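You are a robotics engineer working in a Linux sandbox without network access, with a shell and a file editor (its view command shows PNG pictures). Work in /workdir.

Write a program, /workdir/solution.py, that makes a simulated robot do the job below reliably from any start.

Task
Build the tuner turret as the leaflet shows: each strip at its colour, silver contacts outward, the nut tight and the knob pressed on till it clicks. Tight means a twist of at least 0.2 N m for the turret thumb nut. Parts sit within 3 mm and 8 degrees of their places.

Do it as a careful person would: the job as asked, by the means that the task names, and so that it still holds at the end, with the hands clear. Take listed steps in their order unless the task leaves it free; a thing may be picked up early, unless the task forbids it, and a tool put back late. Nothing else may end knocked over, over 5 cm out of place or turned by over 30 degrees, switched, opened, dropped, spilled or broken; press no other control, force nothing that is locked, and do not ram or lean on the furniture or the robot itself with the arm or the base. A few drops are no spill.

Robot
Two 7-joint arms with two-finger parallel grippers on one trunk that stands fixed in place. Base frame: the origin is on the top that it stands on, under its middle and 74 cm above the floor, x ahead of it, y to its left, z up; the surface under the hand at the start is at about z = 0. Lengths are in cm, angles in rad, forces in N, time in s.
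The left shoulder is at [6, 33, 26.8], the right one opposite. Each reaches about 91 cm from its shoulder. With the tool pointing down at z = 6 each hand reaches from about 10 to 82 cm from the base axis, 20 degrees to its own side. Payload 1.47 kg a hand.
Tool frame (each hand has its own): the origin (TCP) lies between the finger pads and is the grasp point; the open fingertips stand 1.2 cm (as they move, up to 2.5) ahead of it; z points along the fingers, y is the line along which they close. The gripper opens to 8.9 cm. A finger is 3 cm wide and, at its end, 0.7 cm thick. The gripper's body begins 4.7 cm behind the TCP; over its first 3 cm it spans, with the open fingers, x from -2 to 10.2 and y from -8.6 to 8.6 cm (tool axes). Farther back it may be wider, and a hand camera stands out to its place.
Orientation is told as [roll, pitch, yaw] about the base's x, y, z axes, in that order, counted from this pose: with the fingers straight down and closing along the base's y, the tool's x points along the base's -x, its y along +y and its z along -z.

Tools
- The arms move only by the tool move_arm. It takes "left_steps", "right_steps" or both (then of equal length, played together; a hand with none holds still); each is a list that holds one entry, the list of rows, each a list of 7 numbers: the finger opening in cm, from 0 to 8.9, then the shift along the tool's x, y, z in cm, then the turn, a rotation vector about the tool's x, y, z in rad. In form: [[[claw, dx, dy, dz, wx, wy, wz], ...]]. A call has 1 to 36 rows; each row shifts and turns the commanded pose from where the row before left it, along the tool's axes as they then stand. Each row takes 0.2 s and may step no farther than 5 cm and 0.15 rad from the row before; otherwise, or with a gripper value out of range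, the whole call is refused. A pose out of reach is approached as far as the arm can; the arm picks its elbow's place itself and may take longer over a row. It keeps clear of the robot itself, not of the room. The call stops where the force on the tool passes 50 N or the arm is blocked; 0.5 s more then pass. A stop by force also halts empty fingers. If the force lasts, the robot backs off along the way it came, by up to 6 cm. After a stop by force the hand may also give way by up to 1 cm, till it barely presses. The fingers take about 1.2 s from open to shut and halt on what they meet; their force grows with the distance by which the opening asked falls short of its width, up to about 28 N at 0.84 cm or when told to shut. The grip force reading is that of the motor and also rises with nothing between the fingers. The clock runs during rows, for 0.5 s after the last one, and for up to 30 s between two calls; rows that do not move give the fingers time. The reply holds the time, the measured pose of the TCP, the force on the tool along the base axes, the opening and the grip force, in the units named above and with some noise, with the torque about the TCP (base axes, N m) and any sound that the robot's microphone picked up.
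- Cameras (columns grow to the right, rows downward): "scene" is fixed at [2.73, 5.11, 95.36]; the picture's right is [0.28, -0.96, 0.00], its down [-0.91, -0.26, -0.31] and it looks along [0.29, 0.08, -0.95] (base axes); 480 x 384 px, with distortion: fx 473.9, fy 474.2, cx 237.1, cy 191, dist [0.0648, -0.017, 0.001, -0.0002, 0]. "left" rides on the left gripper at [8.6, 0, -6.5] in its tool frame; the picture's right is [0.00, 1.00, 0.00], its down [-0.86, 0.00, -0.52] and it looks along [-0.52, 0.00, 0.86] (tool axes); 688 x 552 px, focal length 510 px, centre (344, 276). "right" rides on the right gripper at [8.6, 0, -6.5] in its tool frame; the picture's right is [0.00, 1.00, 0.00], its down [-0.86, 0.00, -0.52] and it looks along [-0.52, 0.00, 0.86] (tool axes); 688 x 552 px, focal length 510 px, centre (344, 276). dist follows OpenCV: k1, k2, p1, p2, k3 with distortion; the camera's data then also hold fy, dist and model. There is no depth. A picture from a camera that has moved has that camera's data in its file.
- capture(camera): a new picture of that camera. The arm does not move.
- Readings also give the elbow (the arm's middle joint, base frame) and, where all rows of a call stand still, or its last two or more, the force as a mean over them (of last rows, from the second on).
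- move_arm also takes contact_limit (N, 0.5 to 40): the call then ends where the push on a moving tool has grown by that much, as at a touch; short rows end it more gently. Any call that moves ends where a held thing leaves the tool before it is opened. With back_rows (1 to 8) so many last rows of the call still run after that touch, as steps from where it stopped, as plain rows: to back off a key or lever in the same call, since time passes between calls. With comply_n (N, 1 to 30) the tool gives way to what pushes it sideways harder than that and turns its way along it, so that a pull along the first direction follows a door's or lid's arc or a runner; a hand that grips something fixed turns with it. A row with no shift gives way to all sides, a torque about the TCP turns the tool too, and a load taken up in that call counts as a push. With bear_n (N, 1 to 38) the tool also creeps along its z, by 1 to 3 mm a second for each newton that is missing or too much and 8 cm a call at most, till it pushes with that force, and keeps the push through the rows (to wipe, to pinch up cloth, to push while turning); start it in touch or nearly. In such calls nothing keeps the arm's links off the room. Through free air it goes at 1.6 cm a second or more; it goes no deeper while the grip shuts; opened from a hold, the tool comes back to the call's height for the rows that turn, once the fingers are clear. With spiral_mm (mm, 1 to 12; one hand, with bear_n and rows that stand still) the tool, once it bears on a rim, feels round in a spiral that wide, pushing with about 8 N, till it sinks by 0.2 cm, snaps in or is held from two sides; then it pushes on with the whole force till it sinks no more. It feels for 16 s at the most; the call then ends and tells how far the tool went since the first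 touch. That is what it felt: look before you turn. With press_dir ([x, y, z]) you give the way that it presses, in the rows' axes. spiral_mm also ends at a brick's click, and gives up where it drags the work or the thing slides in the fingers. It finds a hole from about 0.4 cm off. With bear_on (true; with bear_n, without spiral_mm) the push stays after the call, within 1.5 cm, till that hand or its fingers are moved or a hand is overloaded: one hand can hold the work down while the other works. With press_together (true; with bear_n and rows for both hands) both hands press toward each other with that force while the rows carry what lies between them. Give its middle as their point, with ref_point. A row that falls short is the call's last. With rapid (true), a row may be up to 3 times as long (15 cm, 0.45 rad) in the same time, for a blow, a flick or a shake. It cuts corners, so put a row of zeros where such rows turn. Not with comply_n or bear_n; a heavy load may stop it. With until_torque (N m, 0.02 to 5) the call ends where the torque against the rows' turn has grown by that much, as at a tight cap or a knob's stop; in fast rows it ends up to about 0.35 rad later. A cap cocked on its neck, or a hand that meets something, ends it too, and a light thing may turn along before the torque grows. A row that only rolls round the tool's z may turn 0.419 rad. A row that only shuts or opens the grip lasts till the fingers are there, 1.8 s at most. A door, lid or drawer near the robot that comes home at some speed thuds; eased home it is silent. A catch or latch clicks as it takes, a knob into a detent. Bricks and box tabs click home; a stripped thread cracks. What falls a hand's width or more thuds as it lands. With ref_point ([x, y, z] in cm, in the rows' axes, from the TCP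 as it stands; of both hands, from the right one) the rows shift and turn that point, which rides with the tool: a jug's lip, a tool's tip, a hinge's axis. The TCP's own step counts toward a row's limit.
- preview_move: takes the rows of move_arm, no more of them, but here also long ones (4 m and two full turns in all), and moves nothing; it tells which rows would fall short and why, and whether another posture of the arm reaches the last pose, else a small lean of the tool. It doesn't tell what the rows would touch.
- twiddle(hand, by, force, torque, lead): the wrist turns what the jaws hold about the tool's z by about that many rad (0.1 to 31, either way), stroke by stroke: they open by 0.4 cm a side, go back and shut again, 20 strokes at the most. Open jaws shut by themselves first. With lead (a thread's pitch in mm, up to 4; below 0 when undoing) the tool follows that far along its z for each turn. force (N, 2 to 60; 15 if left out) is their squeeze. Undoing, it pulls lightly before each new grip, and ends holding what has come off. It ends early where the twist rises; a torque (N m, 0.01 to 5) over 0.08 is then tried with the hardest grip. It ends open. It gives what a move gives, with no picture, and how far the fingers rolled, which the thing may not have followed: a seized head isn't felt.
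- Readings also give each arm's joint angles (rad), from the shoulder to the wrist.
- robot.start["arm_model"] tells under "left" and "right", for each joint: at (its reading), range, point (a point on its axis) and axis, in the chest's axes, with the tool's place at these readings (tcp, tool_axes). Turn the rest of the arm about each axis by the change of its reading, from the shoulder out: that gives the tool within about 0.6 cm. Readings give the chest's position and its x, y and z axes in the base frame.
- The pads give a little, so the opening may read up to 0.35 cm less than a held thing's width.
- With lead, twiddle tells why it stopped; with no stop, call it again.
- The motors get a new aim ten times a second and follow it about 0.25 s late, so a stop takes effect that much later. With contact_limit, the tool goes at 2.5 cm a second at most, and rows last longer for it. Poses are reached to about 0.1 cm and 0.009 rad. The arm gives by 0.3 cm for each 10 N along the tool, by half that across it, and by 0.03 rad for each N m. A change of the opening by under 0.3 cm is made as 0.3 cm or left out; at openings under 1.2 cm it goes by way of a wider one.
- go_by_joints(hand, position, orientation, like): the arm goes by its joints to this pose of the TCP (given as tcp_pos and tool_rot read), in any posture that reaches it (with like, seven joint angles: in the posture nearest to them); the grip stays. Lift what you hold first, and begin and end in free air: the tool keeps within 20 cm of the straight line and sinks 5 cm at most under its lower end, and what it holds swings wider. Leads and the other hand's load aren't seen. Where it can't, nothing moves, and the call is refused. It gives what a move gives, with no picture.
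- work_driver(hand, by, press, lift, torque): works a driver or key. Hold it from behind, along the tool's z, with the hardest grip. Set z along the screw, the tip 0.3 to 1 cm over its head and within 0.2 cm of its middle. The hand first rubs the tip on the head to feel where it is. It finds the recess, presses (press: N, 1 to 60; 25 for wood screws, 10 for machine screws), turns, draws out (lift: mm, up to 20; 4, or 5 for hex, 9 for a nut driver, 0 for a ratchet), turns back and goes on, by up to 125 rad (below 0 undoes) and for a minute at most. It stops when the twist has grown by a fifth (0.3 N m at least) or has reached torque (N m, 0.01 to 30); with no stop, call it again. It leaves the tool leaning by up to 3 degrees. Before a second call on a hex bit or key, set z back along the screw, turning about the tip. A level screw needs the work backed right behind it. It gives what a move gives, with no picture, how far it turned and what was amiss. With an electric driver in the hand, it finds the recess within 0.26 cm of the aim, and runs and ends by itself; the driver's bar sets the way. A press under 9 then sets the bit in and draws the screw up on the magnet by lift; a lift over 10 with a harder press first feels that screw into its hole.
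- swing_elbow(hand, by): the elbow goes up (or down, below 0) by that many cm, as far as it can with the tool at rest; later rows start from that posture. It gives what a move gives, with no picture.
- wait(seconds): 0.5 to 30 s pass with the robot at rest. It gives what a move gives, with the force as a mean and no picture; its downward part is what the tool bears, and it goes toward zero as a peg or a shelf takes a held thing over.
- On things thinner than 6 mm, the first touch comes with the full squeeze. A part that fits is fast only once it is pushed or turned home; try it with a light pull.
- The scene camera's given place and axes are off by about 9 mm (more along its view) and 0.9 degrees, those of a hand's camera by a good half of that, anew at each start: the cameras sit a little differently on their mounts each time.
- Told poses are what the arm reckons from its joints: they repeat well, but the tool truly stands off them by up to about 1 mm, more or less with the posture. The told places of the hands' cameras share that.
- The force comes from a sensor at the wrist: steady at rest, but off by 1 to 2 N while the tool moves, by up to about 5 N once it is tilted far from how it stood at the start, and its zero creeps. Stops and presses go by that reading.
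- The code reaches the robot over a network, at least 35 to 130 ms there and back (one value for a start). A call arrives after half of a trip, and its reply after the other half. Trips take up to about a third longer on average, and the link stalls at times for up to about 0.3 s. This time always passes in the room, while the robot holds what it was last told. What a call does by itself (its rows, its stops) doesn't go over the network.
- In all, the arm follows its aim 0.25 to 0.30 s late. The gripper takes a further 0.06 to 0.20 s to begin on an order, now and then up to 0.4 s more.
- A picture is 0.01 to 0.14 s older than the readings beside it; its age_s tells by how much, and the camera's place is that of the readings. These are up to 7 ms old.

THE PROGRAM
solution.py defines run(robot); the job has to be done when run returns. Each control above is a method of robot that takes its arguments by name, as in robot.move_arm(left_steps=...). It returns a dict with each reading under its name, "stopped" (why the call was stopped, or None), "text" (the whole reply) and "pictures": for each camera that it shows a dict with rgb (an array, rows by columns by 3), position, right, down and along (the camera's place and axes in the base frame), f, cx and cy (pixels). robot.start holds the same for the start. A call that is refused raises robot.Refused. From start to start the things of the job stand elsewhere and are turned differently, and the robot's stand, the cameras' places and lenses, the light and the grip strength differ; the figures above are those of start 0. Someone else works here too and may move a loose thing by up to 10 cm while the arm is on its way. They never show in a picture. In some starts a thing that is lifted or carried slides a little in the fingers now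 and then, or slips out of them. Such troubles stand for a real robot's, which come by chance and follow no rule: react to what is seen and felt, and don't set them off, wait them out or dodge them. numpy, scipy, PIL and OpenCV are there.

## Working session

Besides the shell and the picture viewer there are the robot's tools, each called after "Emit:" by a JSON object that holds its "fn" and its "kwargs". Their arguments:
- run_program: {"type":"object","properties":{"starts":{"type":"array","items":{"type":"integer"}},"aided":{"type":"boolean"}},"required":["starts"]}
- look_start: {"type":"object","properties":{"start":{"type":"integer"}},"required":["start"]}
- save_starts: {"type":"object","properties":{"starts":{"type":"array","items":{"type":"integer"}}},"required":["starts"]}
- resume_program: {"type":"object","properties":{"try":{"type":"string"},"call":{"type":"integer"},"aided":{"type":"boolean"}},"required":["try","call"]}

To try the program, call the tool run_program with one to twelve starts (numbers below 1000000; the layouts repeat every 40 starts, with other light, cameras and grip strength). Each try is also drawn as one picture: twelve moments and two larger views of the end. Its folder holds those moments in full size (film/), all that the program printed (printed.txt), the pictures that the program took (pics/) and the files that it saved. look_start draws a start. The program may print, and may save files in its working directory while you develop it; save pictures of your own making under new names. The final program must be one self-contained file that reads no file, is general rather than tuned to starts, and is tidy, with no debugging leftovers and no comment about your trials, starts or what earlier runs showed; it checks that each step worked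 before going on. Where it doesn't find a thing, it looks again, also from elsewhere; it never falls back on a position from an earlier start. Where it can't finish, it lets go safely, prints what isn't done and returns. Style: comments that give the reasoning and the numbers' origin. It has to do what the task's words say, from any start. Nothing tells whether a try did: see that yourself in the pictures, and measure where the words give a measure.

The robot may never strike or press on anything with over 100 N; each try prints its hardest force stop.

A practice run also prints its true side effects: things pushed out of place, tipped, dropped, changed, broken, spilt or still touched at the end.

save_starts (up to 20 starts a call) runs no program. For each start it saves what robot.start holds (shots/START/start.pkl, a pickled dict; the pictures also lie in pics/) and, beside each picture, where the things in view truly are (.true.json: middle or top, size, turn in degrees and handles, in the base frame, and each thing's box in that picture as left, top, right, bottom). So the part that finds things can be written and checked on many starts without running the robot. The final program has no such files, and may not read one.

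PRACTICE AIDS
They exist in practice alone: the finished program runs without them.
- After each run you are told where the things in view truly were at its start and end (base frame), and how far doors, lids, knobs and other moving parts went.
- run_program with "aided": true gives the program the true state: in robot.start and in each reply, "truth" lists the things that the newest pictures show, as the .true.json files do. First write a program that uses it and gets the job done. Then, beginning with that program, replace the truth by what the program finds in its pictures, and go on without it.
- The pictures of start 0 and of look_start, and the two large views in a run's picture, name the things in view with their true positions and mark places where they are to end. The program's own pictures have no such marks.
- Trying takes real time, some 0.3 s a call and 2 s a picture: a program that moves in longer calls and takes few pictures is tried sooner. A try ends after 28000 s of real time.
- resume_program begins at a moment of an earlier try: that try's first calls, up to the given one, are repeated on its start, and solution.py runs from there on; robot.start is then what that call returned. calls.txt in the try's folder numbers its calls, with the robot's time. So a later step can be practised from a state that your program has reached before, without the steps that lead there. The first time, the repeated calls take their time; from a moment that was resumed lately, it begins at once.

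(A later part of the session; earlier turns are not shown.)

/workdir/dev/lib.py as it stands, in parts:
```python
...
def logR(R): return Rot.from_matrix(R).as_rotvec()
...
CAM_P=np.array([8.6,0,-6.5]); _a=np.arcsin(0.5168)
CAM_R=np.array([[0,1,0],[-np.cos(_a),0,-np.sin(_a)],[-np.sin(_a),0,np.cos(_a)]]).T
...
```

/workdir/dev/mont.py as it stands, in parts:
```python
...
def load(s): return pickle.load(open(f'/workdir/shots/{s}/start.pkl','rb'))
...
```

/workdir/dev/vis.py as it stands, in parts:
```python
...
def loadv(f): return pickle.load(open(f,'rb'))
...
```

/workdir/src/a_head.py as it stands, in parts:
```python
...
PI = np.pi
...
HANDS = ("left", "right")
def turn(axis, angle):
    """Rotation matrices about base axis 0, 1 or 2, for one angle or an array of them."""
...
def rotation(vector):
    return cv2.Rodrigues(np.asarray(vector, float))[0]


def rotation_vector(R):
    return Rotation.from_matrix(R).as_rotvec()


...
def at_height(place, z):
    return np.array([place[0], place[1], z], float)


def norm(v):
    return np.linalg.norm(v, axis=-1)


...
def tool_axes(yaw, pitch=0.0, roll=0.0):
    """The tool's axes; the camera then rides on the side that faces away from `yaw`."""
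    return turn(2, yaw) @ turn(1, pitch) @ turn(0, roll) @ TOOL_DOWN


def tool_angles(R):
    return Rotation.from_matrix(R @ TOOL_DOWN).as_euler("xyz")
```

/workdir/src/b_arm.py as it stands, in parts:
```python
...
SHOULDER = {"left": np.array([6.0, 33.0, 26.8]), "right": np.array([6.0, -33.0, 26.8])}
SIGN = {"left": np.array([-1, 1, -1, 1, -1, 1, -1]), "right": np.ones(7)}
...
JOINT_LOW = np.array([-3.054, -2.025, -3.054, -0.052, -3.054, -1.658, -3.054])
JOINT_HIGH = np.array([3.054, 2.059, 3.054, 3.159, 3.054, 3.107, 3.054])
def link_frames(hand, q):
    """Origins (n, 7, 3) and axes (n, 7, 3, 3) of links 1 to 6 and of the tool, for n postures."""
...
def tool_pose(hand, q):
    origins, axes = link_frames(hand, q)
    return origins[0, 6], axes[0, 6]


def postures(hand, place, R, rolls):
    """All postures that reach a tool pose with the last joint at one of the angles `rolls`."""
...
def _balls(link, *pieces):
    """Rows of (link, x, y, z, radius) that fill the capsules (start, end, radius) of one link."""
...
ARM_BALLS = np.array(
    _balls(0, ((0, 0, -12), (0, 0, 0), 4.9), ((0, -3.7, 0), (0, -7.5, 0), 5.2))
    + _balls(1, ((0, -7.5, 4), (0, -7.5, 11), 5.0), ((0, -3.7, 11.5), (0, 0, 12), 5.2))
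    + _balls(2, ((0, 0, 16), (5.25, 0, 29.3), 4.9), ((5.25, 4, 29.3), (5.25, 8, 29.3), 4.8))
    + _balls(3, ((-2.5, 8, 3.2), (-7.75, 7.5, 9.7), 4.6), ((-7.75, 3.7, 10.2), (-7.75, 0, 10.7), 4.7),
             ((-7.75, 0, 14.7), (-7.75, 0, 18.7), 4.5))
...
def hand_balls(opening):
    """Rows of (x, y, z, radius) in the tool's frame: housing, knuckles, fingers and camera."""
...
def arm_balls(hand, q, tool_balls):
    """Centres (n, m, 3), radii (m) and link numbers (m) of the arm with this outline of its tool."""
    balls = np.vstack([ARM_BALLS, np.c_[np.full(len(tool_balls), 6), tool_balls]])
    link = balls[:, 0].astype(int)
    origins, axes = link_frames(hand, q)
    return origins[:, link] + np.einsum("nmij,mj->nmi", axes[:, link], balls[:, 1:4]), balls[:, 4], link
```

```bash
cd /workdir; cat > /tmp/t.py <<'E'
import pickle
exec(open('/workdir/src/a_head.py').read()); exec(open('/workdir/src/b_arm.py').read())
np.set_printoptions(precision=3,suppress=True,linewidth=200)
for s in range(0,40,3):
    st=pickle.load(open(f'/workdir/shots/{s}/start.pkl','rb'))
    for h in HANDS:
        p=st['pictures'][h]; r=st[h+'_tool_rot']; R=tool_axes(r[2],r[1],r[0])
        print(s,h,R.T@(np.array(p['position'])-st[h+'_tcp_pos']),R.T@p['along'],R.T@p['right'],p['f'],p['cx'],p['cy'],p['rgb'].shape,[k for k in p if k not in('rgb','position','right','down','along','f','cx','cy')])
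print({k:v for k,v in p.items() if k!='rgb'})
E
python /tmp/t.py
```

```text
0 left [ 8.56   0.033 -6.46 ] [-0.517  0.001  0.856] [ 0.001  1.    -0.001] 509.8 344.0 276.0 (552, 688, 3) ['age_s']
0 right [ 8.69  0.01 -6.51] [-0.517  0.     0.856] [ 0.  1. -0.] 509.8 344.0 276.0 (552, 688, 3) ['age_s']
3 left [ 8.587  0.163 -6.377] [-0.516 -0.002  0.856] [-0.002  1.     0.001] 509.8 344.0 276.0 (552, 688, 3) ['age_s']
3 right [ 8.7  -0.04 -6.5 ] [-0.517 -0.002  0.856] [-0.002  1.     0.   ] 509.8 344.0 276.0 (552, 688, 3) ['age_s']
6 left [ 8.66  0.12 -6.41] [-0.518 -0.     0.856] [0.    1.    0.001] 509.8 344.0 276.0 (552, 688, 3) ['age_s']
6 right [ 8.67 -0.05 -6.51] [-0.517 -0.     0.856] [-0.001  1.     0.   ] 509.8 344.0 276.0 (552, 688, 3) ['age_s']
9 left [ 8.5    0.033 -6.4  ] [-0.518  0.001  0.855] [ 0.001  1.    -0.001] 509.8 344.0 276.0 (552, 688, 3) ['age_s']
9 right [ 8.71   0.013 -6.53 ] [-0.518  0.001  0.855] [ 0.001  1.    -0.   ] 509.8 344.0 276.0 (552, 688, 3) ['age_s']
12 left [ 8.637  0.1   -6.397] [-0.516  0.     0.856] [ 0.  1. -0.] 509.8 344.0 276.0 (552, 688, 3) ['age_s']
12 right [ 8.65 -0.07 -6.47] [-0.517  0.     0.856] [-0.001  1.    -0.   ] 509.8 344.0 276.0 (552, 688, 3) ['age_s']
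15 left [ 8.601  0.148 -6.38 ] [-0.518 -0.     0.856] [0.001 1.    0.   ] 509.8 344.0 276.0 (552, 688, 3) ['age_s']
15 right [ 8.72 -0.02 -6.53] [-0.517 -0.001  0.856] [-0.     1.     0.001] 509.8 344.0 276.0 (552, 688, 3) ['age_s']
18 left [ 8.72   0.055 -6.4  ] [-0.517 -0.001  0.856] [-0.001  1.     0.001] 509.8 344.0 276.0 (552, 688, 3) ['age_s']
18 right [ 8.64 -0.05 -6.54] [-0.517 -0.002  0.856] [-0.     1.     0.002] 509.8 344.0 276.0 (552, 688, 3) ['age_s']
21 left [ 8.673 -0.103 -6.432] [-0.515  0.001  0.857] [0.001 1.    0.   ] 509.8 344.0 276.0 (552, 688, 3) ['age_s']
21 right [ 8.57   0.016 -6.53 ] [-0.515  0.001  0.857] [ 0.001  1.    -0.   ] 509.8 344.0 276.0 (552, 688, 3) ['age_s']
24 left [ 8.71 -0.09 -6.37] [-0.516 -0.001  0.857] [-0.001  1.     0.   ] 509.8 344.0 276.0 (552, 688, 3) ['age_s']
24 right [ 8.57  -0.037 -6.53 ] [-0.516 -0.     0.857] [-0.  1.  0.] 509.8 344.0 276.0 (552, 688, 3) ['age_s']
27 left [ 8.55  0.09 -6.39] [-0.518  0.001  0.855] [ 0.001  1.    -0.001] 509.8 344.0 276.0 (552, 688, 3) ['age_s']
27 right [ 8.72  0.   -6.54] [-0.518  0.     0.856] [ 0.001  1.    -0.   ] 509.8 344.0 276.0 (552, 688, 3) ['age_s']
30 left [ 8.54  -0.027 -6.41 ] [-0.517  0.003  0.856] [ 0.003  1.    -0.001] 509.8 344.0 276.0 (552, 688, 3) ['age_s']
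30 right [ 8.67  0.06 -6.54] [-0.517  0.002  0.856] [ 0.002  1.    -0.001] 509.8 344.0 276.0 (552, 688, 3) ['age_s']
33 left [ 8.608 -0.153 -6.407] [-0.517 -0.     0.856] [-0.001  1.    -0.   ] 509.8 344.0 276.0 (552, 688, 3) ['age_s']
33 right [ 8.57   0.083 -6.54 ] [-0.518 -0.001  0.856] [0.001 1.    0.002] 509.8 344.0 276.0 (552, 688, 3) ['age_s']
36 left [ 8.716 -0.073 -6.421] [-0.518  0.001  0.856] [-0.     1.    -0.002] 509.8 344.0 276.0 (552, 688, 3) ['age_s']
36 right [ 8.58  -0.027 -6.51 ] [-0.517  0.001  0.856] [ 0.001  1.    -0.001] 509.8 344.0 276.0 (552, 688, 3) ['age_s']
39 left [ 8.39   0.093 -5.93 ] [-0.518  0.001  0.855] [ 0.001  1.    -0.001] 509.8 344.0 276.0 (552, 688, 3) ['age_s']
39 right [ 8.637 -0.08  -6.517] [-0.518  0.001  0.855] [ 0.001  1.    -0.001] 509.8 344.0 276.0 (552, 688, 3) ['age_s']
{'position': array([37.55,  1.56, 39.59]), 'right': array([ 0.001,  1.   , -0.002]), 'down': array([ 0.854, -0.   ,  0.52 ]), 'along': array([ 0.52 , -0.002, -0.854]), 'f': 509.8, 'cx': 344.0, 'cy': 276.0, 'age_s': 0.046}
```

```bash
cd /workdir; cat > /tmp/t.py <<'E'
import sys; sys.path.insert(0,'/workdir/dev')
from vis import *
for f in sorted(glob.glob('/workdir/runs/005_start0/v*.pkl'))+sorted(glob.glob('/workdir/runs/011_start0/v*.pkl'))+sorted(glob.glob('/workdir/runs/010_start0/v*.pkl')):
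    v=loadv(f); Rc=np.array([v['right'],v['down'],v['along']]).T
    print(f[-28:],v['tcp'],v['R'].T@(v['position']-v['tcp']),v['position']-v['tcp']-v['R']@CAM_P,1000*logR((v['R']@CAM_R).T@Rc))
E
python /tmp/t.py
```

```text
uns/005_start0/v001_left.pkl [26.31  7.97 21.58] [ 8.533  0.07  -6.446] [ 0.056  0.07  -0.066] [-0.568 -0.502 -0.089]
uns/005_start0/v002_left.pkl [26.6   8.51 21.52] [ 8.597  0.066 -6.444] [ 0.042  0.051 -0.056] [-0.818  0.592 -0.136]
uns/005_start0/v003_left.pkl [26.97  8.69 21.57] [ 8.678  0.089 -6.395] [ 0.089  0.096 -0.089] [-0.108 -0.857 -1.63 ]
uns/005_start0/v004_left.pkl [27.49  8.43 21.56] [ 8.711  0.017 -6.42 ] [ 0.103  0.071 -0.057] [ 0.089 -0.676 -0.986]
uns/005_start0/v005_left.pkl [27.72  8.04 21.54] [ 8.684 -0.024 -6.395] [ 0.102  0.023 -0.087] [ 0.019  0.024 -0.809]
uns/005_start0/v006_left.pkl [27.52  7.59 21.52] [ 8.655 -0.084 -6.431] [ 0.106  0.016 -0.057] [-0.624  0.066 -0.841]
uns/005_start0/v007_left.pkl [27.01  7.34 21.57] [ 8.585 -0.088 -6.405] [ 0.088 -0.004 -0.096] [-0.15  2.18  0.79]
uns/005_start0/v008_left.pkl [26.55  7.52 21.59] [ 8.512 -0.037 -6.408] [ 0.074  0.023 -0.108] [-0.083  1.527 -0.485]
ns/005_start0/v009_right.pkl [26.95 -5.42 16.84] [ 8.573  0.083 -6.462] [-0.083  0.046 -0.01 ] [-0.557 -1.034  0.137]
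ns/005_start0/v010_right.pkl [27.01  3.34 18.43] [ 8.588  0.062 -6.501] [-0.062  0.009  0.009] [-1.638  1.041  0.491]
ns/005_start0/v011_right.pkl [42.79  6.02  9.7 ] [ 8.627  0.058 -6.491] [-0.058 -0.025 -0.013] [-1.436 -0.562  0.465]
ns/005_start0/v012_right.pkl [ 37.58 -12.38   9.62] [ 8.585  0.083 -6.593] [-0.083  0.001  0.095] [1.083 0.968 0.712]
ns/005_start0/v013_right.pkl [ 27.45 -10.08   9.73] [ 8.617  0.07  -6.489] [-0.07  -0.015 -0.014] [-0.781  0.765 -0.029]
ns/005_start0/v014_right.pkl [ 15.96 -11.11   9.72] [ 8.62   0.033 -6.499] [-0.033 -0.02  -0.004] [-0.201  1.672 -0.11 ]
ns/005_start0/v015_right.pkl [ 45.15 -11.99  17.16] [ 8.674  0.031 -6.488] [-0.069  0.031 -0.03 ] [-4.047  1.573  1.037]
ns/005_start0/v016_right.pkl [46.21  1.93 17.31] [ 8.714  0.03  -6.53 ] [-0.118  0.03  -0.001] [ 0.315 -0.825  0.163]
ns/011_start0/v001_right.pkl [42.84  8.11  7.02] [ 8.614  0.092 -6.495] [-0.092 -0.014 -0.006] [0.584 1.001 0.271]
ns/011_start0/v002_right.pkl [27.01  7.99 19.63] [ 8.61   0.042 -6.52 ] [-0.042 -0.01   0.02 ] [ 0.134  0.31  -0.138]
ns/011_start0/v003_right.pkl [26.98  8.01 20.96] [ 8.6    0.072 -6.5  ] [-0.072 -0.     0.   ] [-0.226  0.157 -0.408]
ns/011_start0/v004_right.pkl [ 37.56 -10.2    6.96] [ 8.636  0.071 -6.475] [-0.071 -0.036 -0.024] [-1.893  1.074 -0.493]
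ns/011_start0/v005_right.pkl [26.98  8.   19.64] [ 8.623  0.028 -6.503] [-0.028 -0.023  0.003] [-1.06   1.016  0.47 ]
ns/011_start0/v006_right.pkl [27.02  7.94 21.07] [ 8.63   0.032 -6.5  ] [-0.032 -0.03   0.   ] [0.134 1.323 0.472]
ns/011_start0/v007_right.pkl [27.42 -4.48  7.05] [ 8.613  0.048 -6.493] [-0.048 -0.013 -0.007] [-0.254  1.972  0.749]
ns/011_start0/v008_right.pkl [27.04  7.98 19.45] [ 8.64   0.072 -6.5  ] [-0.072 -0.04   0.   ] [0.58  1.575 1.334]
ns/011_start0/v009_right.pkl [26.96  7.95 21.  ] [ 8.58   0.071 -6.52 ] [-0.071  0.02   0.02 ] [ 0.137  1.879 -0.582]
ns/011_start0/v010_right.pkl [ 27.73 -12.25   7.  ] [ 8.69   0.053 -6.504] [-0.053 -0.09   0.004] [-2.061  0.788  0.054]
ns/011_start0/v011_right.pkl [27.06  7.89 19.84] [ 8.594  0.042 -6.425] [-0.042  0.006 -0.076] [ 0.136  1.514 -0.505]
ns/011_start0/v012_right.pkl [27.05  8.01 16.15] [ 8.679 -0.062 -6.502] [-0.089  0.046  0.004] [-0.508 -0.389 -0.377]
uns/010_start0/v001_left.pkl [27.02 11.3  16.63] [ 8.674  0.098 -6.419] [ 0.098  0.074 -0.081] [-0.975  0.208 -0.951]
uns/010_start0/v002_left.pkl [27.02 11.34 16.76] [ 8.684  0.061 -6.399] [ 0.061  0.084 -0.101] [-1.78  -0.625 -1.428]
uns/010_start0/v003_left.pkl [25.33 11.   16.75] [ 8.638  0.105 -6.415] [ 0.072  0.085 -0.086] [ 1.371  0.115 -0.92 ]
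uns/010_start0/v004_left.pkl [25.41 10.91 17.07] [ 8.653  0.079 -6.445] [ 0.042  0.085 -0.056] [ 0.322  0.89  -1.601]
uns/010_start0/v005_left.pkl [30.08  9.73 16.73] [ 8.72  -0.02  -6.383] [ 0.094  0.078 -0.117] [-1.477 -0.14  -0.53 ]
uns/010_start0/v006_left.pkl [29.92  9.63 16.75] [ 8.7  -0.02 -6.43] [ 0.077  0.067 -0.07 ] [-1.875 -0.022 -0.899]
uns/010_start0/v007_left.pkl [29.84  6.43 16.66] [ 8.677 -0.062 -6.408] [ 0.097  0.015 -0.093] [-1.511  0.499  0.28 ]
uns/010_start0/v008_left.pkl [29.78  6.47 16.77] [ 8.66  -0.08  -6.427] [ 0.091  0.04  -0.073] [-0.161  1.092 -1.048]
uns/010_start0/v009_left.pkl [28.83  5.22 16.68] [ 8.597 -0.113 -6.457] [ 0.096  0.059 -0.043] [1.037 0.251 0.167]
uns/010_start0/v010_left.pkl [28.85  5.27 16.78] [ 8.62  -0.092 -6.413] [ 0.089  0.028 -0.087] [-0.016  0.621 -0.843]
uns/010_start0/v011_left.pkl [27.29  4.74 16.72] [ 8.603 -0.105 -6.393] [ 0.105 -0.003 -0.107] [-0.921  0.848 -0.421]
uns/010_start0/v012_left.pkl [27.05  4.78 16.67] [ 8.558 -0.065 -6.424] [ 0.064  0.041 -0.077] [-0.615  1.245  0.456]
uns/010_start0/v013_left.pkl [25.47  5.03 16.74] [ 8.565 -0.039 -6.383] [ 0.051  0.011 -0.117] [-0.692  1.612 -0.15 ]
uns/010_start0/v014_left.pkl [25.38  5.04 17.16] [ 8.542 -0.049 -6.407] [ 0.072  0.026 -0.093] [ 0.897  1.362 -1.048]
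```

```bash
cd /workdir; cat > src/c_room.py <<'E'
# ---------------------------------------------------------------------------------------------
# The room and the ways through it. The robot keeps clear of itself but not of the room, and its
# left elbow works a hand's width from a wall, so every posture and every way is checked here.
# ---------------------------------------------------------------------------------------------

MAST_BALLS = np.array(_balls(0, ((0, 0, 0), (0, 0, 2), 5.2), ((0, 0, 7), (0, 0, 7), 4.0),
                             ((-9, 0, 11), (3.5, 0, 11), 3.0), ((-1, 0, 14), (-16, 0, 72), 2.6),
                             ((-12, 0, 80), (-12, 0, 80), 10.0)))[:, 1:]
TRAVEL_FLOOR = 17.5         # between places all of the hand stays above the 16.2 cm spindle
JOINT_WEIGHT = np.array([1.0, 1.0, 0.8, 0.8, 0.5, 0.5, 0.3])
ROLLS = np.arange(-2.95, 2.95, 0.0125)


class Solid:
    """An upright box with rounded corners; `lean` tips it backward by that much for each cm up."""

    def __init__(self, place, top, radius=0.0, half=(0.0, 0.0), yaw=0.0, lean=0.0):
        self.place, self.top, self.radius = at_height(place, 0), top, radius
        self.half, self.axes, self.lean = np.array(half), turn(2, yaw), lean

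    def distance(self, points):
        local = (points - self.place) @ self.axes
        local[..., 0] -= self.lean * local[..., 2]
        outside = np.abs(local[..., :2]) - self.half
        aside = norm(np.maximum(outside, 0)) + np.minimum(outside.max(-1), 0) - self.radius
        aside /= np.hypot(1, self.lean)
        above = local[..., 2] - self.top
        return np.where((aside > 0) & (above > 0), np.hypot(aside, above), np.maximum(aside, above))


def column_balls(hand):
    x, y, _ = SHOULDER[hand]
    return np.array(_balls(0, ((x, y, 3), (x, y, 11), 5.2), ((x, y, -3), (x, y, -3), 7.5)))[:, 1:]


def ball_gaps(centres, radii, others):
    """The least gap of each of n sets of balls to the fixed balls `others` (rows x, y, z, radius)."""
    square = (centres ** 2).sum(-1)[..., None] + (others[:, :3] ** 2).sum(-1) - 2 * centres @ others[:, :3].T
    return (np.sqrt(np.maximum(square, 0)) - radii[:, None] - others[:, 3]).min((1, 2))


class Space:
    """What one arm has to keep clear of while the other stands still."""

    def __init__(self, hand, tool_balls, other_balls, wall, solids):
        self.hand, self.tool_balls, self.wall, self.solids = hand, tool_balls, wall, solids
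        self.other, self.column = other_balls, column_balls(hand)
        link = np.r_[ARM_BALLS[:, 0], np.full(len(tool_balls), 6)]
        self.pairs = np.nonzero((link[None] - link[:, None] >= 3) | ((link[:, None] == 4) & (link[None] == 6)))

    def margins(self, q, low=False):
        """For n postures, the cm to spare on each count; below 0 means too close.

        `low` is for the straight moves down to the work, where the fingers go between things."""
        q = np.atleast_2d(q)
        centres, radii, link = arm_balls(self.hand, q, self.tool_balls)
        i, j = self.pairs
        outer = link >= 3
        bulky = np.r_[np.ones(len(ARM_BALLS), bool), self.tool_balls[:, 2] < -3] if low else link >= 0
        lowest = (centres[..., 2] - radii)[:, outer & bulky].min(1)
        # The robot itself lifts an elbow that is less than about 16 cm over its shoulder.
        origins = link_frames(self.hand, q)[0] - SHOULDER[self.hand]
        elbow, line = origins[:, 3], origins[:, 4] / norm(origins[:, 4])[:, None]
        along = (elbow * line).sum(1)
        highest = along * line[:, 2] + np.sqrt(np.maximum(0, (norm(elbow) ** 2 - along ** 2) * (1 - line[:, 2] ** 2)))
        robot_gap = 0.0 if low else 1.5
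        counts = [self.wall - (centres[..., 1] + radii).max(1) - 3.0,
                  (norm(centres[:, i] - centres[:, j]) - radii[i] - radii[j]).min(1) - robot_gap,
                  ball_gaps(centres[:, outer], radii[outer], np.vstack([self.column, MAST_BALLS])) - robot_gap,
                  ball_gaps(centres[:, ~outer], radii[~outer], MAST_BALLS) - 2.0,
                  ball_gaps(centres, radii, self.other) - 2.5,
                  lowest - (1.0 if low else TRAVEL_FLOOR),
                  15 * (np.minimum(q - JOINT_LOW, JOINT_HIGH - q).min(1) - 0.12),
                  elbow[:, 2] - np.minimum(16.0, highest - 2.0)]
        gap = 0.3 if low else 1.5
        counts += [(s.distance(centres[:, bulky]) - radii[bulky]).min(1) - gap for s in self.solids]
        return np.stack(counts, 1)

    def options(self, poses):
        """Postures for the first of these tool poses from which the hand can go straight on to the
        others, with the least margin that each meets."""
        q = postures(self.hand, *poses[0], ROLLS)
        q = q[link_frames(self.hand, q)[0][:, 3, 2] > 28] if len(q) else q
        if not len(q):
            return q, np.zeros(0)
        q = q[np.unique(np.round(q / 0.2), axis=0, return_index=True)[1]]
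        spare = self.margins(q, low=poses[0][0][2] < TRAVEL_FLOOR).min(1)
        q, spare = q[spare > -1], spare[spare > -1]
        now = q
        for place, R in poses[1:]:
            after = postures(self.hand, place, R, ROLLS)
            if not len(after) or not len(q):
                return q[:0], spare[:0]
            # In move_arm the joints change as little as they can.
            change = norm(after[None] - now[:, None])
            now = after[change.argmin(1)]
            spare = np.minimum(spare, np.minimum(self.margins(now, low=True).min(1), 10 * (1.0 - change.min(1))))
        return q, spare

    def route(self, start, goal):
        """Postures that lead from start to goal by straight, clear lines of the joints, or None."""
        least = np.minimum(self.margins([start, goal]).min(0), 0) - 0.15

        def reach(a, b):
            """The last clear posture on the line from a to b."""
            q = np.linspace(a, b, int(np.abs((b - a) * JOINT_WEIGHT).max() / 0.04) + 2)
            clear = (self.margins(q) >= least).all(1)
            return b if clear.all() else q[max(0, clear.argmin() - 2)]

        if reach(start, goal) is goal:
            return [start, goal]
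        rng = np.random.default_rng(int(1000 * abs(start.sum())))
        trees = [[[start]], [[goal]]]           # two random trees; each node is its way from the root

        def grow(tree, aim):
            way = min(tree, key=lambda w: norm((w[-1] - aim) * JOINT_WEIGHT))
            end = reach(way[-1], aim)
            if end is aim or norm(end - way[-1]) > 0.1:
                tree.append(way + [end])
                return tree[-1]
            return way

        for attempt in range(1500):
            aim = start + (goal - start) * rng.uniform() + rng.normal(size=7) * min(1.5, 0.3 + attempt / 60)
            near, far = trees[attempt % 2], trees[1 - attempt % 2]
            first = grow(near, np.clip(aim, JOINT_LOW, JOINT_HIGH))
            second = grow(far, first[-1])
            if second[-1] is first[-1]:
                break
        else:
            return None
        way = first + second[-2::-1]
        way = way[::-1] if attempt % 2 else way
        for _ in range(40):                     # cut corners
            if len(way) < 3:
                break
            i, j = np.sort(rng.choice(len(way) - 1, 2, replace=False))
            a, b = (way[k] + (way[k + 1] - way[k]) * rng.choice([0, rng.uniform(), 1]) for k in (i, j))
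            if norm(b - a) > 0.05 and reach(a, b) is b:
                way = way[:i + 1] + [a, b] + way[j + 1:]
                way = [q for k, q in enumerate(way) if k == 0 or norm(q - way[k - 1]) > 1e-9]
        short = [way[0]]
        while short[-1] is not way[-1]:         # and drop the stops that aren't needed
            k = next(k for k, q in enumerate(way) if q is short[-1])
            short.append(next((q for q in way[:k + 1:-1] if reach(short[-1], q) is q), way[k + 1]))
        return short
E
cat > src/d_view.py <<'E'
# ---------------------------------------------------------------------------------------------
# Pictures from the hand cameras.
# ---------------------------------------------------------------------------------------------

CAMERA_PLACE = np.array([8.6, 0.0, -6.5])
CAMERA_TILT = np.arcsin(0.517)              # the camera looks this far in from the tool's z
CAMERA_AXES = turn(1, -CAMERA_TILT) @ turn(2, PI / 2)


class View:
    """One picture and the tool pose it was taken from.

    `mount` is the hand's own array of how far its camera sits off the told mounting (shift in the
    tool's axes, turn in the camera's), so a better calibration improves earlier views as well."""

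    def __init__(self, picture, tool_place, mount, opening):
        self.image = cv2.GaussianBlur(picture["rgb"].astype(np.float32), (0, 0), 0.7)
        self.size = np.array(self.image.shape[1::-1])
        self.focal, self.centre = picture["f"], np.array([picture["cx"], picture["cy"]]) - 0.5
        told = Rotation.from_matrix(np.array([picture["right"], picture["down"], picture["along"]]).T)
        self.tool_place, self.tool_axes = np.array(tool_place, float), told.as_matrix() @ CAMERA_AXES.T
        self.mount, self.opening = mount, opening

    def camera(self):
        return (self.tool_place + self.tool_axes @ (CAMERA_PLACE + self.mount[:3]),
                self.tool_axes @ CAMERA_AXES @ rotation(self.mount[3:]))

    def pixels(self, points):
        place, axes = self.camera()
        local = (points - place) @ axes
        return self.centre + self.focal * local[..., :2] / np.maximum(local[..., 2:], 0.1)

    def points(self, pixels, z):
        """Where the rays through these pixels meet the level z."""
        place, axes = self.camera()
        flat = (np.asarray(pixels, float) - self.centre) / self.focal
        rays = np.concatenate([flat, np.ones(flat.shape[:-1] + (1,))], -1) @ axes.T
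        return place + rays * (z - place[2]) / np.minimum(rays[..., 2:], -1e-3)

    def sample(self, pixels, image=None):
        image = self.image if image is None else image
        flat = np.asarray(pixels, np.float32).reshape(-1, 2)
        padded = np.resize(flat, (len(flat) // 1000 + 1, 1000, 2))      # remap wants short sides
        values = cv2.remap(image, padded, None, cv2.INTER_LINEAR, borderMode=cv2.BORDER_REPLICATE)
        return values.reshape((-1,) + image.shape[2:])[:len(flat)].reshape(pixels.shape[:-1] + image.shape[2:])

    def inside(self, pixels, border=3):
        return ((pixels > border) & (pixels < self.size - 1 - border)).all(-1)


def look_pose(camera_place, yaw, slant=0.0):
    """The tool pose that puts the camera there, looking `slant` off the vertical toward `yaw`."""
    R = tool_axes(yaw, CAMERA_TILT - slant)
    return np.array(camera_place, float) - R @ CAMERA_PLACE, R


def find_wall(view):
    """The y at which the green bench meets the brown wall on its left, or None."""
    red, green = view.image[..., 0], view.image[..., 1]
    bench = cv2.erode((green > 1.12 * red).astype(np.uint8), np.ones((5, 5), np.uint8)) > 0
    wood = cv2.blur((red > 1.15 * green).astype(np.float32), (15, 1)) > 0.9
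    rows, columns = np.nonzero(bench[:, :-16] & ~bench[:, 1:-15] & wood[:, 16:])
    y = view.points(np.c_[columns + 2.5, rows], 0.0)[:, 1]
    y = y[(y > SHOULDER["left"][1] + 8) & (y < 120)]
    if len(y) < 60:
        return None
    support = (np.abs(y[:, None] - y[None]) < 1.0).sum(1)
    return float(np.median(y[np.abs(y - y[support.argmax()]) < 1.0])) if support.max() >= 60 else None
E
cat > src/f_rig.py <<'E'
# ---------------------------------------------------------------------------------------------
# The robot, with its commanded poses and what is known of the room.
# ---------------------------------------------------------------------------------------------

class Trouble(Exception):
    """A step didn't work out."""


class Rig:
    def __init__(self, robot):
        self.robot, self.now = robot, robot.start
        self.aim = {hand: self.pose(hand) for hand in HANDS}
        self.claw = {hand: min(8.9, self.opening(hand)) for hand in HANDS}
        self.load = {hand: np.zeros((0, 4)) for hand in HANDS}      # balls round what a hand holds
        self.mount = {hand: np.zeros(6) for hand in HANDS}
        self.parked = set()
        self.wall = None
        # Until the leaflet is found, all the room in which it may stand counts as taken.
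        self.solids = {"leaflet": Solid((75, 0), 27.0, half=(38, 150), lean=0.4)}

    def pose(self, hand):
        roll, pitch, yaw = self.now[hand + "_tool_rot"]
        return np.array(self.now[hand + "_tcp_pos"], float), tool_axes(yaw, pitch, roll)

    def joints(self, hand):
        return np.array(self.now[hand + "_joint angles"]) * SIGN[hand]

    def opening(self, hand):
        return self.now[hand + "_opening"]

    def call(self, control, **arguments):
        self.now = getattr(self.robot, control)(**arguments)
        return self.now

    def view(self, hand, picture):
        return View(picture, self.pose(hand)[0], self.mount[hand], self.opening(hand))

    def look(self, hand):
        """A picture, taken once the arm has settled so that the pose read belongs to it."""
        self.call("wait", seconds=0.5)
        return self.view(hand, self.robot.capture(camera=hand)["pictures"][hand])

    def tool_balls(self, hand):
        return np.vstack([hand_balls(self.claw[hand]), self.load[hand]])

    def space(self, hand, tool_balls=None, other_posture=None):
        other = HANDS[1 - HANDS.index(hand)]
        q = self.joints(other) if other_posture is None else other_posture
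        centres, radii, _ = arm_balls(other, q, self.tool_balls(other))
        return Space(hand, self.tool_balls(hand) if tool_balls is None else tool_balls,
                     np.vstack([np.c_[centres[0], radii], column_balls(other)]), self.wall, list(self.solids.values()))

    def rows(self, hand, rows, **options):
        """Plays rows and keeps track of the commanded pose, from which the next rows count."""
        self.parked.discard(hand)
        self.claw[hand] = rows[-1][0]
        reply = self.call("move_arm", **{hand + "_steps": [[[float(v) for v in row] for row in rows]]}, **options)
        place, R = self.aim[hand]
        for row in rows:
            place, R = place + R @ row[1:4], R @ rotation(row[4:])
        self.aim[hand] = place, R
        if reply["stopped"] or "bear_n" in options or "comply_n" in options or norm(self.pose(hand)[0] - place) > 0.5:
            self.aim[hand] = self.pose(hand)
        return reply

    def glide(self, hand, place, R=None, claw=None, step=3.0, **options):
        """Moves the tool along a straight line."""
        start, axes = self.aim[hand]
        shift = np.asarray(place, float) - start
        spin = np.zeros(3) if R is None else rotation_vector(axes.T @ R)
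        count = int(np.clip(np.ceil(max(norm(shift) / step, norm(spin) / 0.12)), 1, 36))
        claw = self.claw[hand] if claw is None else claw
        return self.rows(hand, [[claw, *((axes @ rotation(spin * k / count)).T @ shift / count), *(spin / count)]
                                for k in range(count)], **options)

    def grip(self, hand, claw):
        self.rows(hand, [[claw, 0, 0, 0, 0, 0, 0]])
        return self.opening(hand)

    def travel(self, hand, poses):
        """Takes the hand through free air to the first pose, in a posture that suits the others too."""
        for attempt in range(4):
            space, start = self.space(hand), self.joints(hand)
            q, spare = space.options(poses)
            if not len(q) or spare.max() < 0:
                raise Trouble(f"the {hand} arm has no clear posture at {np.round(poses[0][0], 1)}")
            cost = norm((q - start) * JOINT_WEIGHT) - np.minimum(spare, 3.0) * 0.4
            order = [k for k in np.argsort(cost) if spare[k] >= min(0.5, spare.max())]
            way = space.route(start, q[order[min(len(order) - 1, 5 * attempt)]])
            if way is not None and self.follow(hand, way, poses[0]):
                return
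        raise Trouble(f"the {hand} arm found no way to {np.round(poses[0][0], 1)}")

    def follow(self, hand, way, end_pose):
        """Goes along a way in legs so short that the robot keeps to the planned postures."""
        self.parked.discard(hand)
        stops = [q for a, b in zip(way, way[1:])
                 for q in np.linspace(a, b, int(np.abs((b - a) * JOINT_WEIGHT).max() / 0.7) + 2)[1:]]
        for q in stops:
            place, R = end_pose if q is stops[-1] else tool_pose(hand, q)
            try:
                reply = self.call("go_by_joints", hand=hand, position=place.tolist(),
                                  orientation=tool_angles(R).tolist(), like=(q * SIGN[hand]).tolist())
            except self.robot.Refused as refusal:
                log("refused", hand, q, refusal)
                return False
            self.aim[hand] = self.pose(hand) if reply["stopped"] else (place, R)
            log("leg", hand, "off", np.abs(self.joints(hand) - q).max().round(2), self.space(hand).margins(self.joints(hand))[0].round(1))
            if reply["stopped"] or np.abs(self.joints(hand) - q).max() > 0.25:
                return False
        return True
E
cat > dev/build.py <<'E'
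"""python dev/build.py [extra.py ...]: joins src/*.py (and the extras) into solution.py"""
import glob,sys
parts=[open(f).read().strip('\n') for f in sorted(glob.glob('/workdir/src/*.py'))+sys.argv[1:]]
open('/workdir/solution.py','w').write('\n\n\n'.join(parts)+'\n')
E
cat > dev/S.py <<'E'
import glob as _g, pickle, sys
for _f in sorted(_g.glob('/workdir/src/*.py')): exec(compile(open(_f).read(),_f,'exec'))
np.set_printoptions(precision=2,suppress=True,linewidth=200)
def log(*a): pass
def start(s): return pickle.load(open(f'/workdir/shots/{s}/start.pkl','rb'))
E
cat > /tmp/t.py <<'E'
exec(open('/workdir/dev/S.py').read())
class R: pass
for s in range(40):
    r=R(); r.start=start(s); g=Rig(r); g.wall=find_wall(g.view('left',r.start['pictures']['left']))
    print(s,round(g.wall,1),g.space('left').margins(g.joints('left'))[0].round(1),g.space('right').margins(g.joints('right'))[0].round(1),g.pose('left')[0])
t=time.time(); q,sp=g.space('left').options([(np.array([25,30,27.]),tool_axes(0.3)),(np.array([25,30,18.]),tool_axes(0.3)),(np.array([25,30,9.]),tool_axes(0.3))]); print(time.time()-t,len(q),sp.max(),q[sp.argmax()])
E
python /tmp/t.py
```

```text
0 53.8 [-2.2  4.3 21.9 14.5 24.  17.   5.5 10.5 16.2] [39.4  4.2 20.7 19.2 24.  15.2  8.  11.5  5.3] [33.14 43.95 36.98]
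1 48.5 [-4.6  4.3 19.8 12.1 23.1 17.   5.8  9.5 15.2] [36.6  4.2 21.2 19.8 23.1 14.6  7.5 12.2  4.6] [34.29 40.96 37.01]
2 73.2 [-1.2  3.9 16.6 12.2 20.2  6.4  8.1 10.6 25.1] [53.5  4.1 19.5 18.  20.2  6.5  9.2 10.2 -1.7] [ 6.59 62.37 26.48]
3 48.5 [ 7.6  4.5 15.1  7.6 14.  13.   2.8  6.4 10.1] [40.5  4.3 20.7 19.8 14.  16.1  6.4 12.9  6.3] [36.81 28.1  33.08]
4 74.4 [13.8  4.3 25.5 17.2 27.1 17.   5.1 12.1 15.2] [60.2  4.2 20.8 19.4 27.1  6.5  8.  11.7 -2.1] [34.35 48.5  37.  ]
5 53.4 [-3.5  4.2 17.3 10.3 18.6 14.9  8.3  8.4 17.1] [37.3  4.1 18.6 18.3 18.6  8.3  9.6 12.9  5.3] [30.22 44.84 34.97]
6 73.1 [-1.3  3.9 16.3 12.  17.   9.9  9.6 10.6 25.1] [55.7  4.1 17.6 18.  17.  13.   9.9 12.7  8.4] [ 6.63 62.37 29.96]
7 53.5 [-1.3  4.3 21.  13.8 19.3 17.   5.   9.9 17. ] [37.6  4.1 17.2 18.2 19.3 16.4  9.6 12.9 11. ] [32.08 42.69 37.01]
8 53.7 [ 3.8  4.3 18.8 10.8 17.6 14.3  4.9  8.7 12.7] [39.1  4.2 20.8 19.4 17.6 11.8  8.1 11.6  1.8] [34.83 37.78 34.33]
9 64.1 [ 4.   4.3 27.4 20.4 18.1  8.3  6.  12.7  2.2] [46.6  4.1 17.9 18.  18.1 11.6 10.  12.7  7.3] [42.37 48.05 28.38]
10 48.0 [ 0.8  4.6 24.6 16.9 18.   9.1  0.9 11.7  4.9] [39.3  4.2 18.4 19.6 18.  11.2  7.8 13.7  6.8] [39.8  35.07 29.17]
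11 53.7 [-0.9  4.3 21.  13.7 26.2 17.   5.   9.9 17. ] [39.1  4.2 23.1 21.1 26.2  9.6  7.8  9.9 -1.4] [32.17 42.59 36.99]
12 53.2 [ 2.8  4.4 18.9 11.5 20.6 17.   4.3  8.4 17.4] [39.7  4.2 21.  19.5 20.6 15.2  7.9 11.8  5.3] [31.64 38.3  37.06]
13 74.4 [ 0.   3.9 16.4 12.3 15.2 13.9 11.4 10.7 25.1] [58.6  4.  15.  19.5 15.2 16.6 11.2 13.7 17. ] [ 6.61 62.34 33.85]
14 54.2 [ 8.3  4.4 15.3  7.2 11.2 10.1  4.3  5.2 12.9] [33.5  4.1 19.3 17.8 11.2  7.9  9.3  9.9 -0.9] [31.61 33.79 30.09]
15 53.7 [ 3.3  4.1  7.   1.7 15.5 10.7  8.   0.1 18.4] [38.5  4.1 18.1 18.5 15.5 11.   9.4 13.1  6.7] [26.03 38.24 30.75]
16 49.7 [-2.4  4.4 24.5 16.  20.7  9.6  3.4 11.3  6.8] [37.7  4.2 21.  19.6 20.7  8.5  7.5 12.2 -1.4] [38.03 39.98 29.58]
17 49.3 [ 3.   4.4 20.9 12.6 13.1  8.8  3.7  9.7  3.6] [35.9  4.2 20.9 19.6 13.1  7.4  7.9 11.9 -1.9] [41.   34.27 28.82]
18 53.6 [ 2.7  4.4 22.3 13.9 17.2 12.5  3.8 10.3  9.7] [40.   4.1 17.1 18.7 17.2 16.8  9.  13.3 11.4] [36.7  38.84 32.5 ]
19 53.6 [ 3.4  4.1  6.8  1.3 14.8  8.9  7.2 -0.4 17.4] [37.3  4.1 18.3 18.2 14.8  9.9  9.7 12.9  6.1] [26.16 38.2  28.9 ]Traceback (most recent call last):
  File "/tmp/t.py", line 5, in <module>
    print(s,round(g.wall,1),g.space('left').margins(g.joints('left'))[0].round(1),g.space('right').margins(g.joints('right'))[0].round(1),g.pose('left')[0])
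            ~~~~~^^^^^^^^^^
TypeError: type NoneType doesn't define __round__ method
```

```bash
cd /workdir; cat > /tmp/t.py <<'E'
exec(open('/workdir/dev/S.py').read())
for s in range(40):
    st=start(s); out=[]
    for h in HANDS:
        im=cv2.GaussianBlur(st['pictures'][h]['rgb'].astype(np.float32),(0,0),1.5)+3
        a=np.log(im[...,1]/im[...,0]); b=np.log(im[...,1]/im[...,2])
        m=(a+b>0.25)&(a>0.03)&(im[...,1]>35)
        out.append(f"{h} n={m.mean():.2f} a={np.percentile(a[m],[2,50,98])} b={np.percentile(b[m],[2,50,98])} G={np.percentile(im[...,1][m],[2,50,98]).round()}")
    print(s,*out)
E
python /tmp/t.py
```

```text
0 left n=0.36 a=[0.12 0.17 0.2 ] b=[0.15 0.17 0.21] G=[ 54. 101. 133.] right n=0.35 a=[0.21 0.24 0.26] b=[0.09 0.11 0.14] G=[ 75.  98. 121.]
1 left n=0.34 a=[0.12 0.18 0.21] b=[0.17 0.19 0.23] G=[ 64. 127. 160.] right n=0.20 a=[0.14 0.19 0.21] b=[0.16 0.19 0.22] G=[ 69. 102. 124.]
2 left n=0.57 a=[0.15 0.18 0.21] b=[0.16 0.17 0.2 ] G=[ 56.  99. 114.] right n=0.52 a=[0.14 0.17 0.19] b=[0.19 0.21 0.25] G=[ 55.  86. 103.]
3 left n=0.39 a=[0.09 0.13 0.15] b=[0.2  0.23 0.25] G=[ 53.  79. 136.] right n=0.22 a=[0.11 0.14 0.16] b=[0.18 0.2  0.23] G=[ 86. 118. 134.]
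4 left n=0.42 a=[0.08 0.13 0.15] b=[0.19 0.21 0.24] G=[ 49.  81. 122.] right n=0.51 a=[0.1  0.13 0.15] b=[0.19 0.21 0.25] G=[ 65. 111. 134.]
5 left n=0.33 a=[0.08 0.13 0.15] b=[0.18 0.2  0.24] G=[ 54.  96. 119.] right n=0.51 a=[0.1  0.13 0.15] b=[0.18 0.2  0.22] G=[ 70.  94. 121.]
6 left n=0.52 a=[0.1  0.13 0.16] b=[0.15 0.17 0.19] G=[ 68. 111. 131.] right n=0.48 a=[0.12 0.14 0.16] b=[0.15 0.17 0.19] G=[ 89. 120. 138.]
7 left n=0.28 a=[0.1  0.13 0.15] b=[0.13 0.15 0.17] G=[ 79. 124. 169.] right n=0.28 a=[0.15 0.18 0.2 ] b=[0.08 0.1  0.12] G=[ 82. 103. 120.]
8 left n=0.46 a=[0.14 0.19 0.21] b=[0.15 0.18 0.21] G=[ 71. 121. 157.] right n=0.37 a=[0.18 0.2  0.22] b=[0.13 0.15 0.17] G=[ 89. 114. 132.]
9 left n=0.31 a=[0.08 0.14 0.16] b=[0.17 0.19 0.26] G=[ 48.  89. 131.] right n=0.61 a=[0.12 0.14 0.17] b=[0.14 0.17 0.19] G=[113. 144. 169.]
10 left n=0.47 a=[0.08 0.12 0.14] b=[0.17 0.2  0.23] G=[ 58. 102. 128.] right n=0.29 a=[0.09 0.11 0.13] b=[0.19 0.21 0.24] G=[ 58.  89. 104.]
11 left n=0.20 a=[0.13 0.15 0.17] b=[0.1  0.11 0.14] G=[ 58. 106. 135.] right n=0.30 a=[0.18 0.2  0.22] b=[0.07 0.09 0.12] G=[ 95. 117. 135.]
12 left n=0.34 a=[0.14 0.19 0.21] b=[0.13 0.15 0.2 ] G=[ 48.  91. 127.] right n=0.38 a=[0.15 0.17 0.19] b=[0.15 0.17 0.2 ] G=[ 93. 113. 135.]
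13 left n=0.48 a=[0.16 0.19 0.22] b=[0.08 0.09 0.12] G=[ 80. 122. 152.] right n=0.52 a=[0.19 0.22 0.24] b=[0.07 0.09 0.11] G=[ 97. 133. 152.]
14 left n=0.48 a=[0.09 0.14 0.17] b=[0.2  0.23 0.27] G=[ 43.  72. 100.] right n=0.29 a=[0.07 0.09 0.11] b=[0.22 0.24 0.26] G=[ 70.  90. 106.]
15 left n=0.48 a=[0.09 0.14 0.16] b=[0.17 0.19 0.21] G=[ 57. 104. 129.] right n=0.42 a=[0.1  0.13 0.15] b=[0.18 0.2  0.23] G=[ 64.  85. 113.]
16 left n=0.42 a=[0.11 0.17 0.19] b=[0.18 0.21 0.24] G=[ 49.  89. 108.] right n=0.01 a=[0.04 0.22 0.66] b=[0.1  0.2  0.51] G=[42. 65. 94.]
17 left n=0.40 a=[0.11 0.15 0.17] b=[0.14 0.17 0.21] G=[ 42.  76. 122.] right n=0.19 a=[0.15 0.17 0.2 ] b=[0.12 0.13 0.16] G=[ 87. 110. 122.]
18 left n=0.39 a=[0.06 0.11 0.14] b=[0.19 0.22 0.25] G=[ 52.  87. 124.] right n=0.42 a=[0.13 0.16 0.18] b=[0.15 0.18 0.2 ] G=[ 67.  90. 112.]
19 left n=0.54 a=[0.09 0.13 0.16] b=[0.23 0.25 0.27] G=[ 52.  93. 113.] right n=0.39 a=[0.13 0.16 0.19] b=[0.14 0.17 0.2 ] G=[ 73.  95. 134.]
20 left n=0.31 a=[0.06 0.1  0.12] b=[0.18 0.2  0.23] G=[ 69. 111. 149.] right n=0.10 a=[0.11 0.14 0.2 ] b=[0.15 0.17 0.21] G=[ 79. 107. 117.]
21 left n=0.26 a=[0.14 0.19 0.21] b=[0.14 0.16 0.21] G=[ 48. 103. 129.] right n=0.45 a=[0.14 0.16 0.18] b=[0.16 0.19 0.21] G=[ 72.  97. 112.]
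22 left n=0.31 a=[0.08 0.12 0.14] b=[0.15 0.18 0.22] G=[ 44.  74. 109.] right n=0.21 a=[0.14 0.15 0.17] b=[0.1  0.12 0.15] G=[ 68.  98. 117.]
23 left n=0.54 a=[0.06 0.1  0.13] b=[0.22 0.24 0.27] G=[ 59. 105. 125.] right n=0.51 a=[0.09 0.13 0.15] b=[0.21 0.24 0.26] G=[ 75.  98. 121.]
24 left n=0.32 a=[0.14 0.2  0.22] b=[0.21 0.24 0.28] G=[ 47.  83. 125.] right n=0.30 a=[0.21 0.25 0.27] b=[0.11 0.14 0.16] G=[ 83. 105. 119.]
25 left n=0.48 a=[0.11 0.15 0.18] b=[0.15 0.17 0.2 ] G=[ 57. 102. 134.] right n=0.45 a=[0.13 0.15 0.17] b=[0.15 0.17 0.2 ] G=[ 69.  93. 109.]
26 left n=0.55 a=[0.22 0.28 0.3 ] b=[0.09 0.12 0.15] G=[ 43.  81. 109.] right n=0.33 a=[0.18 0.2  0.23] b=[0.09 0.11 0.14] G=[58. 84. 99.]
27 left n=0.46 a=[0.14 0.19 0.21] b=[0.13 0.15 0.18] G=[ 57. 105. 148.] right n=0.14 a=[0.18 0.21 0.29] b=[0.09 0.12 0.18] G=[ 78. 102. 116.]
28 left n=0.39 a=[0.12 0.18 0.2 ] b=[0.13 0.16 0.19] G=[ 69. 115. 154.] right n=0.34 a=[0.18 0.22 0.24] b=[0.14 0.15 0.19] G=[ 74.  99. 124.]
29 left n=0.41 a=[0.11 0.16 0.18] b=[0.13 0.16 0.19] G=[ 63. 116. 165.] right n=0.35 a=[0.12 0.14 0.17] b=[0.14 0.17 0.19] G=[ 67.  92. 112.]
30 left n=0.27 a=[0.08 0.14 0.16] b=[0.21 0.22 0.27] G=[ 51. 101. 130.] right n=0.42 a=[0.13 0.17 0.19] b=[0.21 0.24 0.26] G=[ 85. 117. 149.]
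31 left n=0.45 a=[0.1  0.15 0.17] b=[0.17 0.2  0.22] G=[ 65. 117. 151.] right n=0.27 a=[0.16 0.19 0.21] b=[0.14 0.16 0.2 ] G=[ 60.  96. 116.]
32 left n=0.41 a=[0.13 0.18 0.21] b=[0.16 0.18 0.21] G=[ 64. 109. 125.] right n=0.33 a=[0.2  0.28 0.31] b=[0.09 0.11 0.15] G=[ 75.  99. 138.]
33 left n=0.59 a=[0.14 0.19 0.22] b=[0.12 0.15 0.18] G=[ 54.  91. 113.] right n=0.37 a=[0.17 0.2  0.22] b=[0.13 0.15 0.19] G=[ 62. 112. 125.]
34 left n=0.30 a=[0.16 0.22 0.25] b=[0.13 0.15 0.19] G=[ 51.  98. 149.] right n=0.41 a=[0.12 0.14 0.16] b=[0.15 0.18 0.2 ] G=[104. 134. 162.]
35 left n=0.53 a=[0.15 0.18 0.21] b=[0.1  0.12 0.15] G=[ 54.  99. 123.] right n=0.57 a=[0.19 0.21 0.23] b=[0.09 0.11 0.13] G=[ 78. 100. 113.]
36 left n=0.37 a=[0.09 0.13 0.16] b=[0.13 0.16 0.19] G=[ 55. 106. 136.] right n=0.34 a=[0.11 0.13 0.15] b=[0.15 0.17 0.2 ] G=[ 90. 114. 135.]
37 left n=0.59 a=[0.13 0.17 0.2 ] b=[0.12 0.14 0.17] G=[ 67. 110. 132.] right n=0.46 a=[0.11 0.14 0.16] b=[0.15 0.16 0.2 ] G=[ 75. 122. 147.]
38 left n=0.48 a=[0.14 0.18 0.21] b=[0.13 0.15 0.18] G=[ 69. 114. 134.] right n=0.44 a=[0.16 0.18 0.21] b=[0.13 0.15 0.18] G=[ 69. 116. 138.]
39 left n=0.41 a=[0.11 0.15 0.17] b=[0.15 0.18 0.2 ] G=[ 73. 117. 149.] right n=0.09 a=[0.16 0.21 0.27] b=[0.1  0.13 0.21] G=[ 75.  95. 109.]
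```

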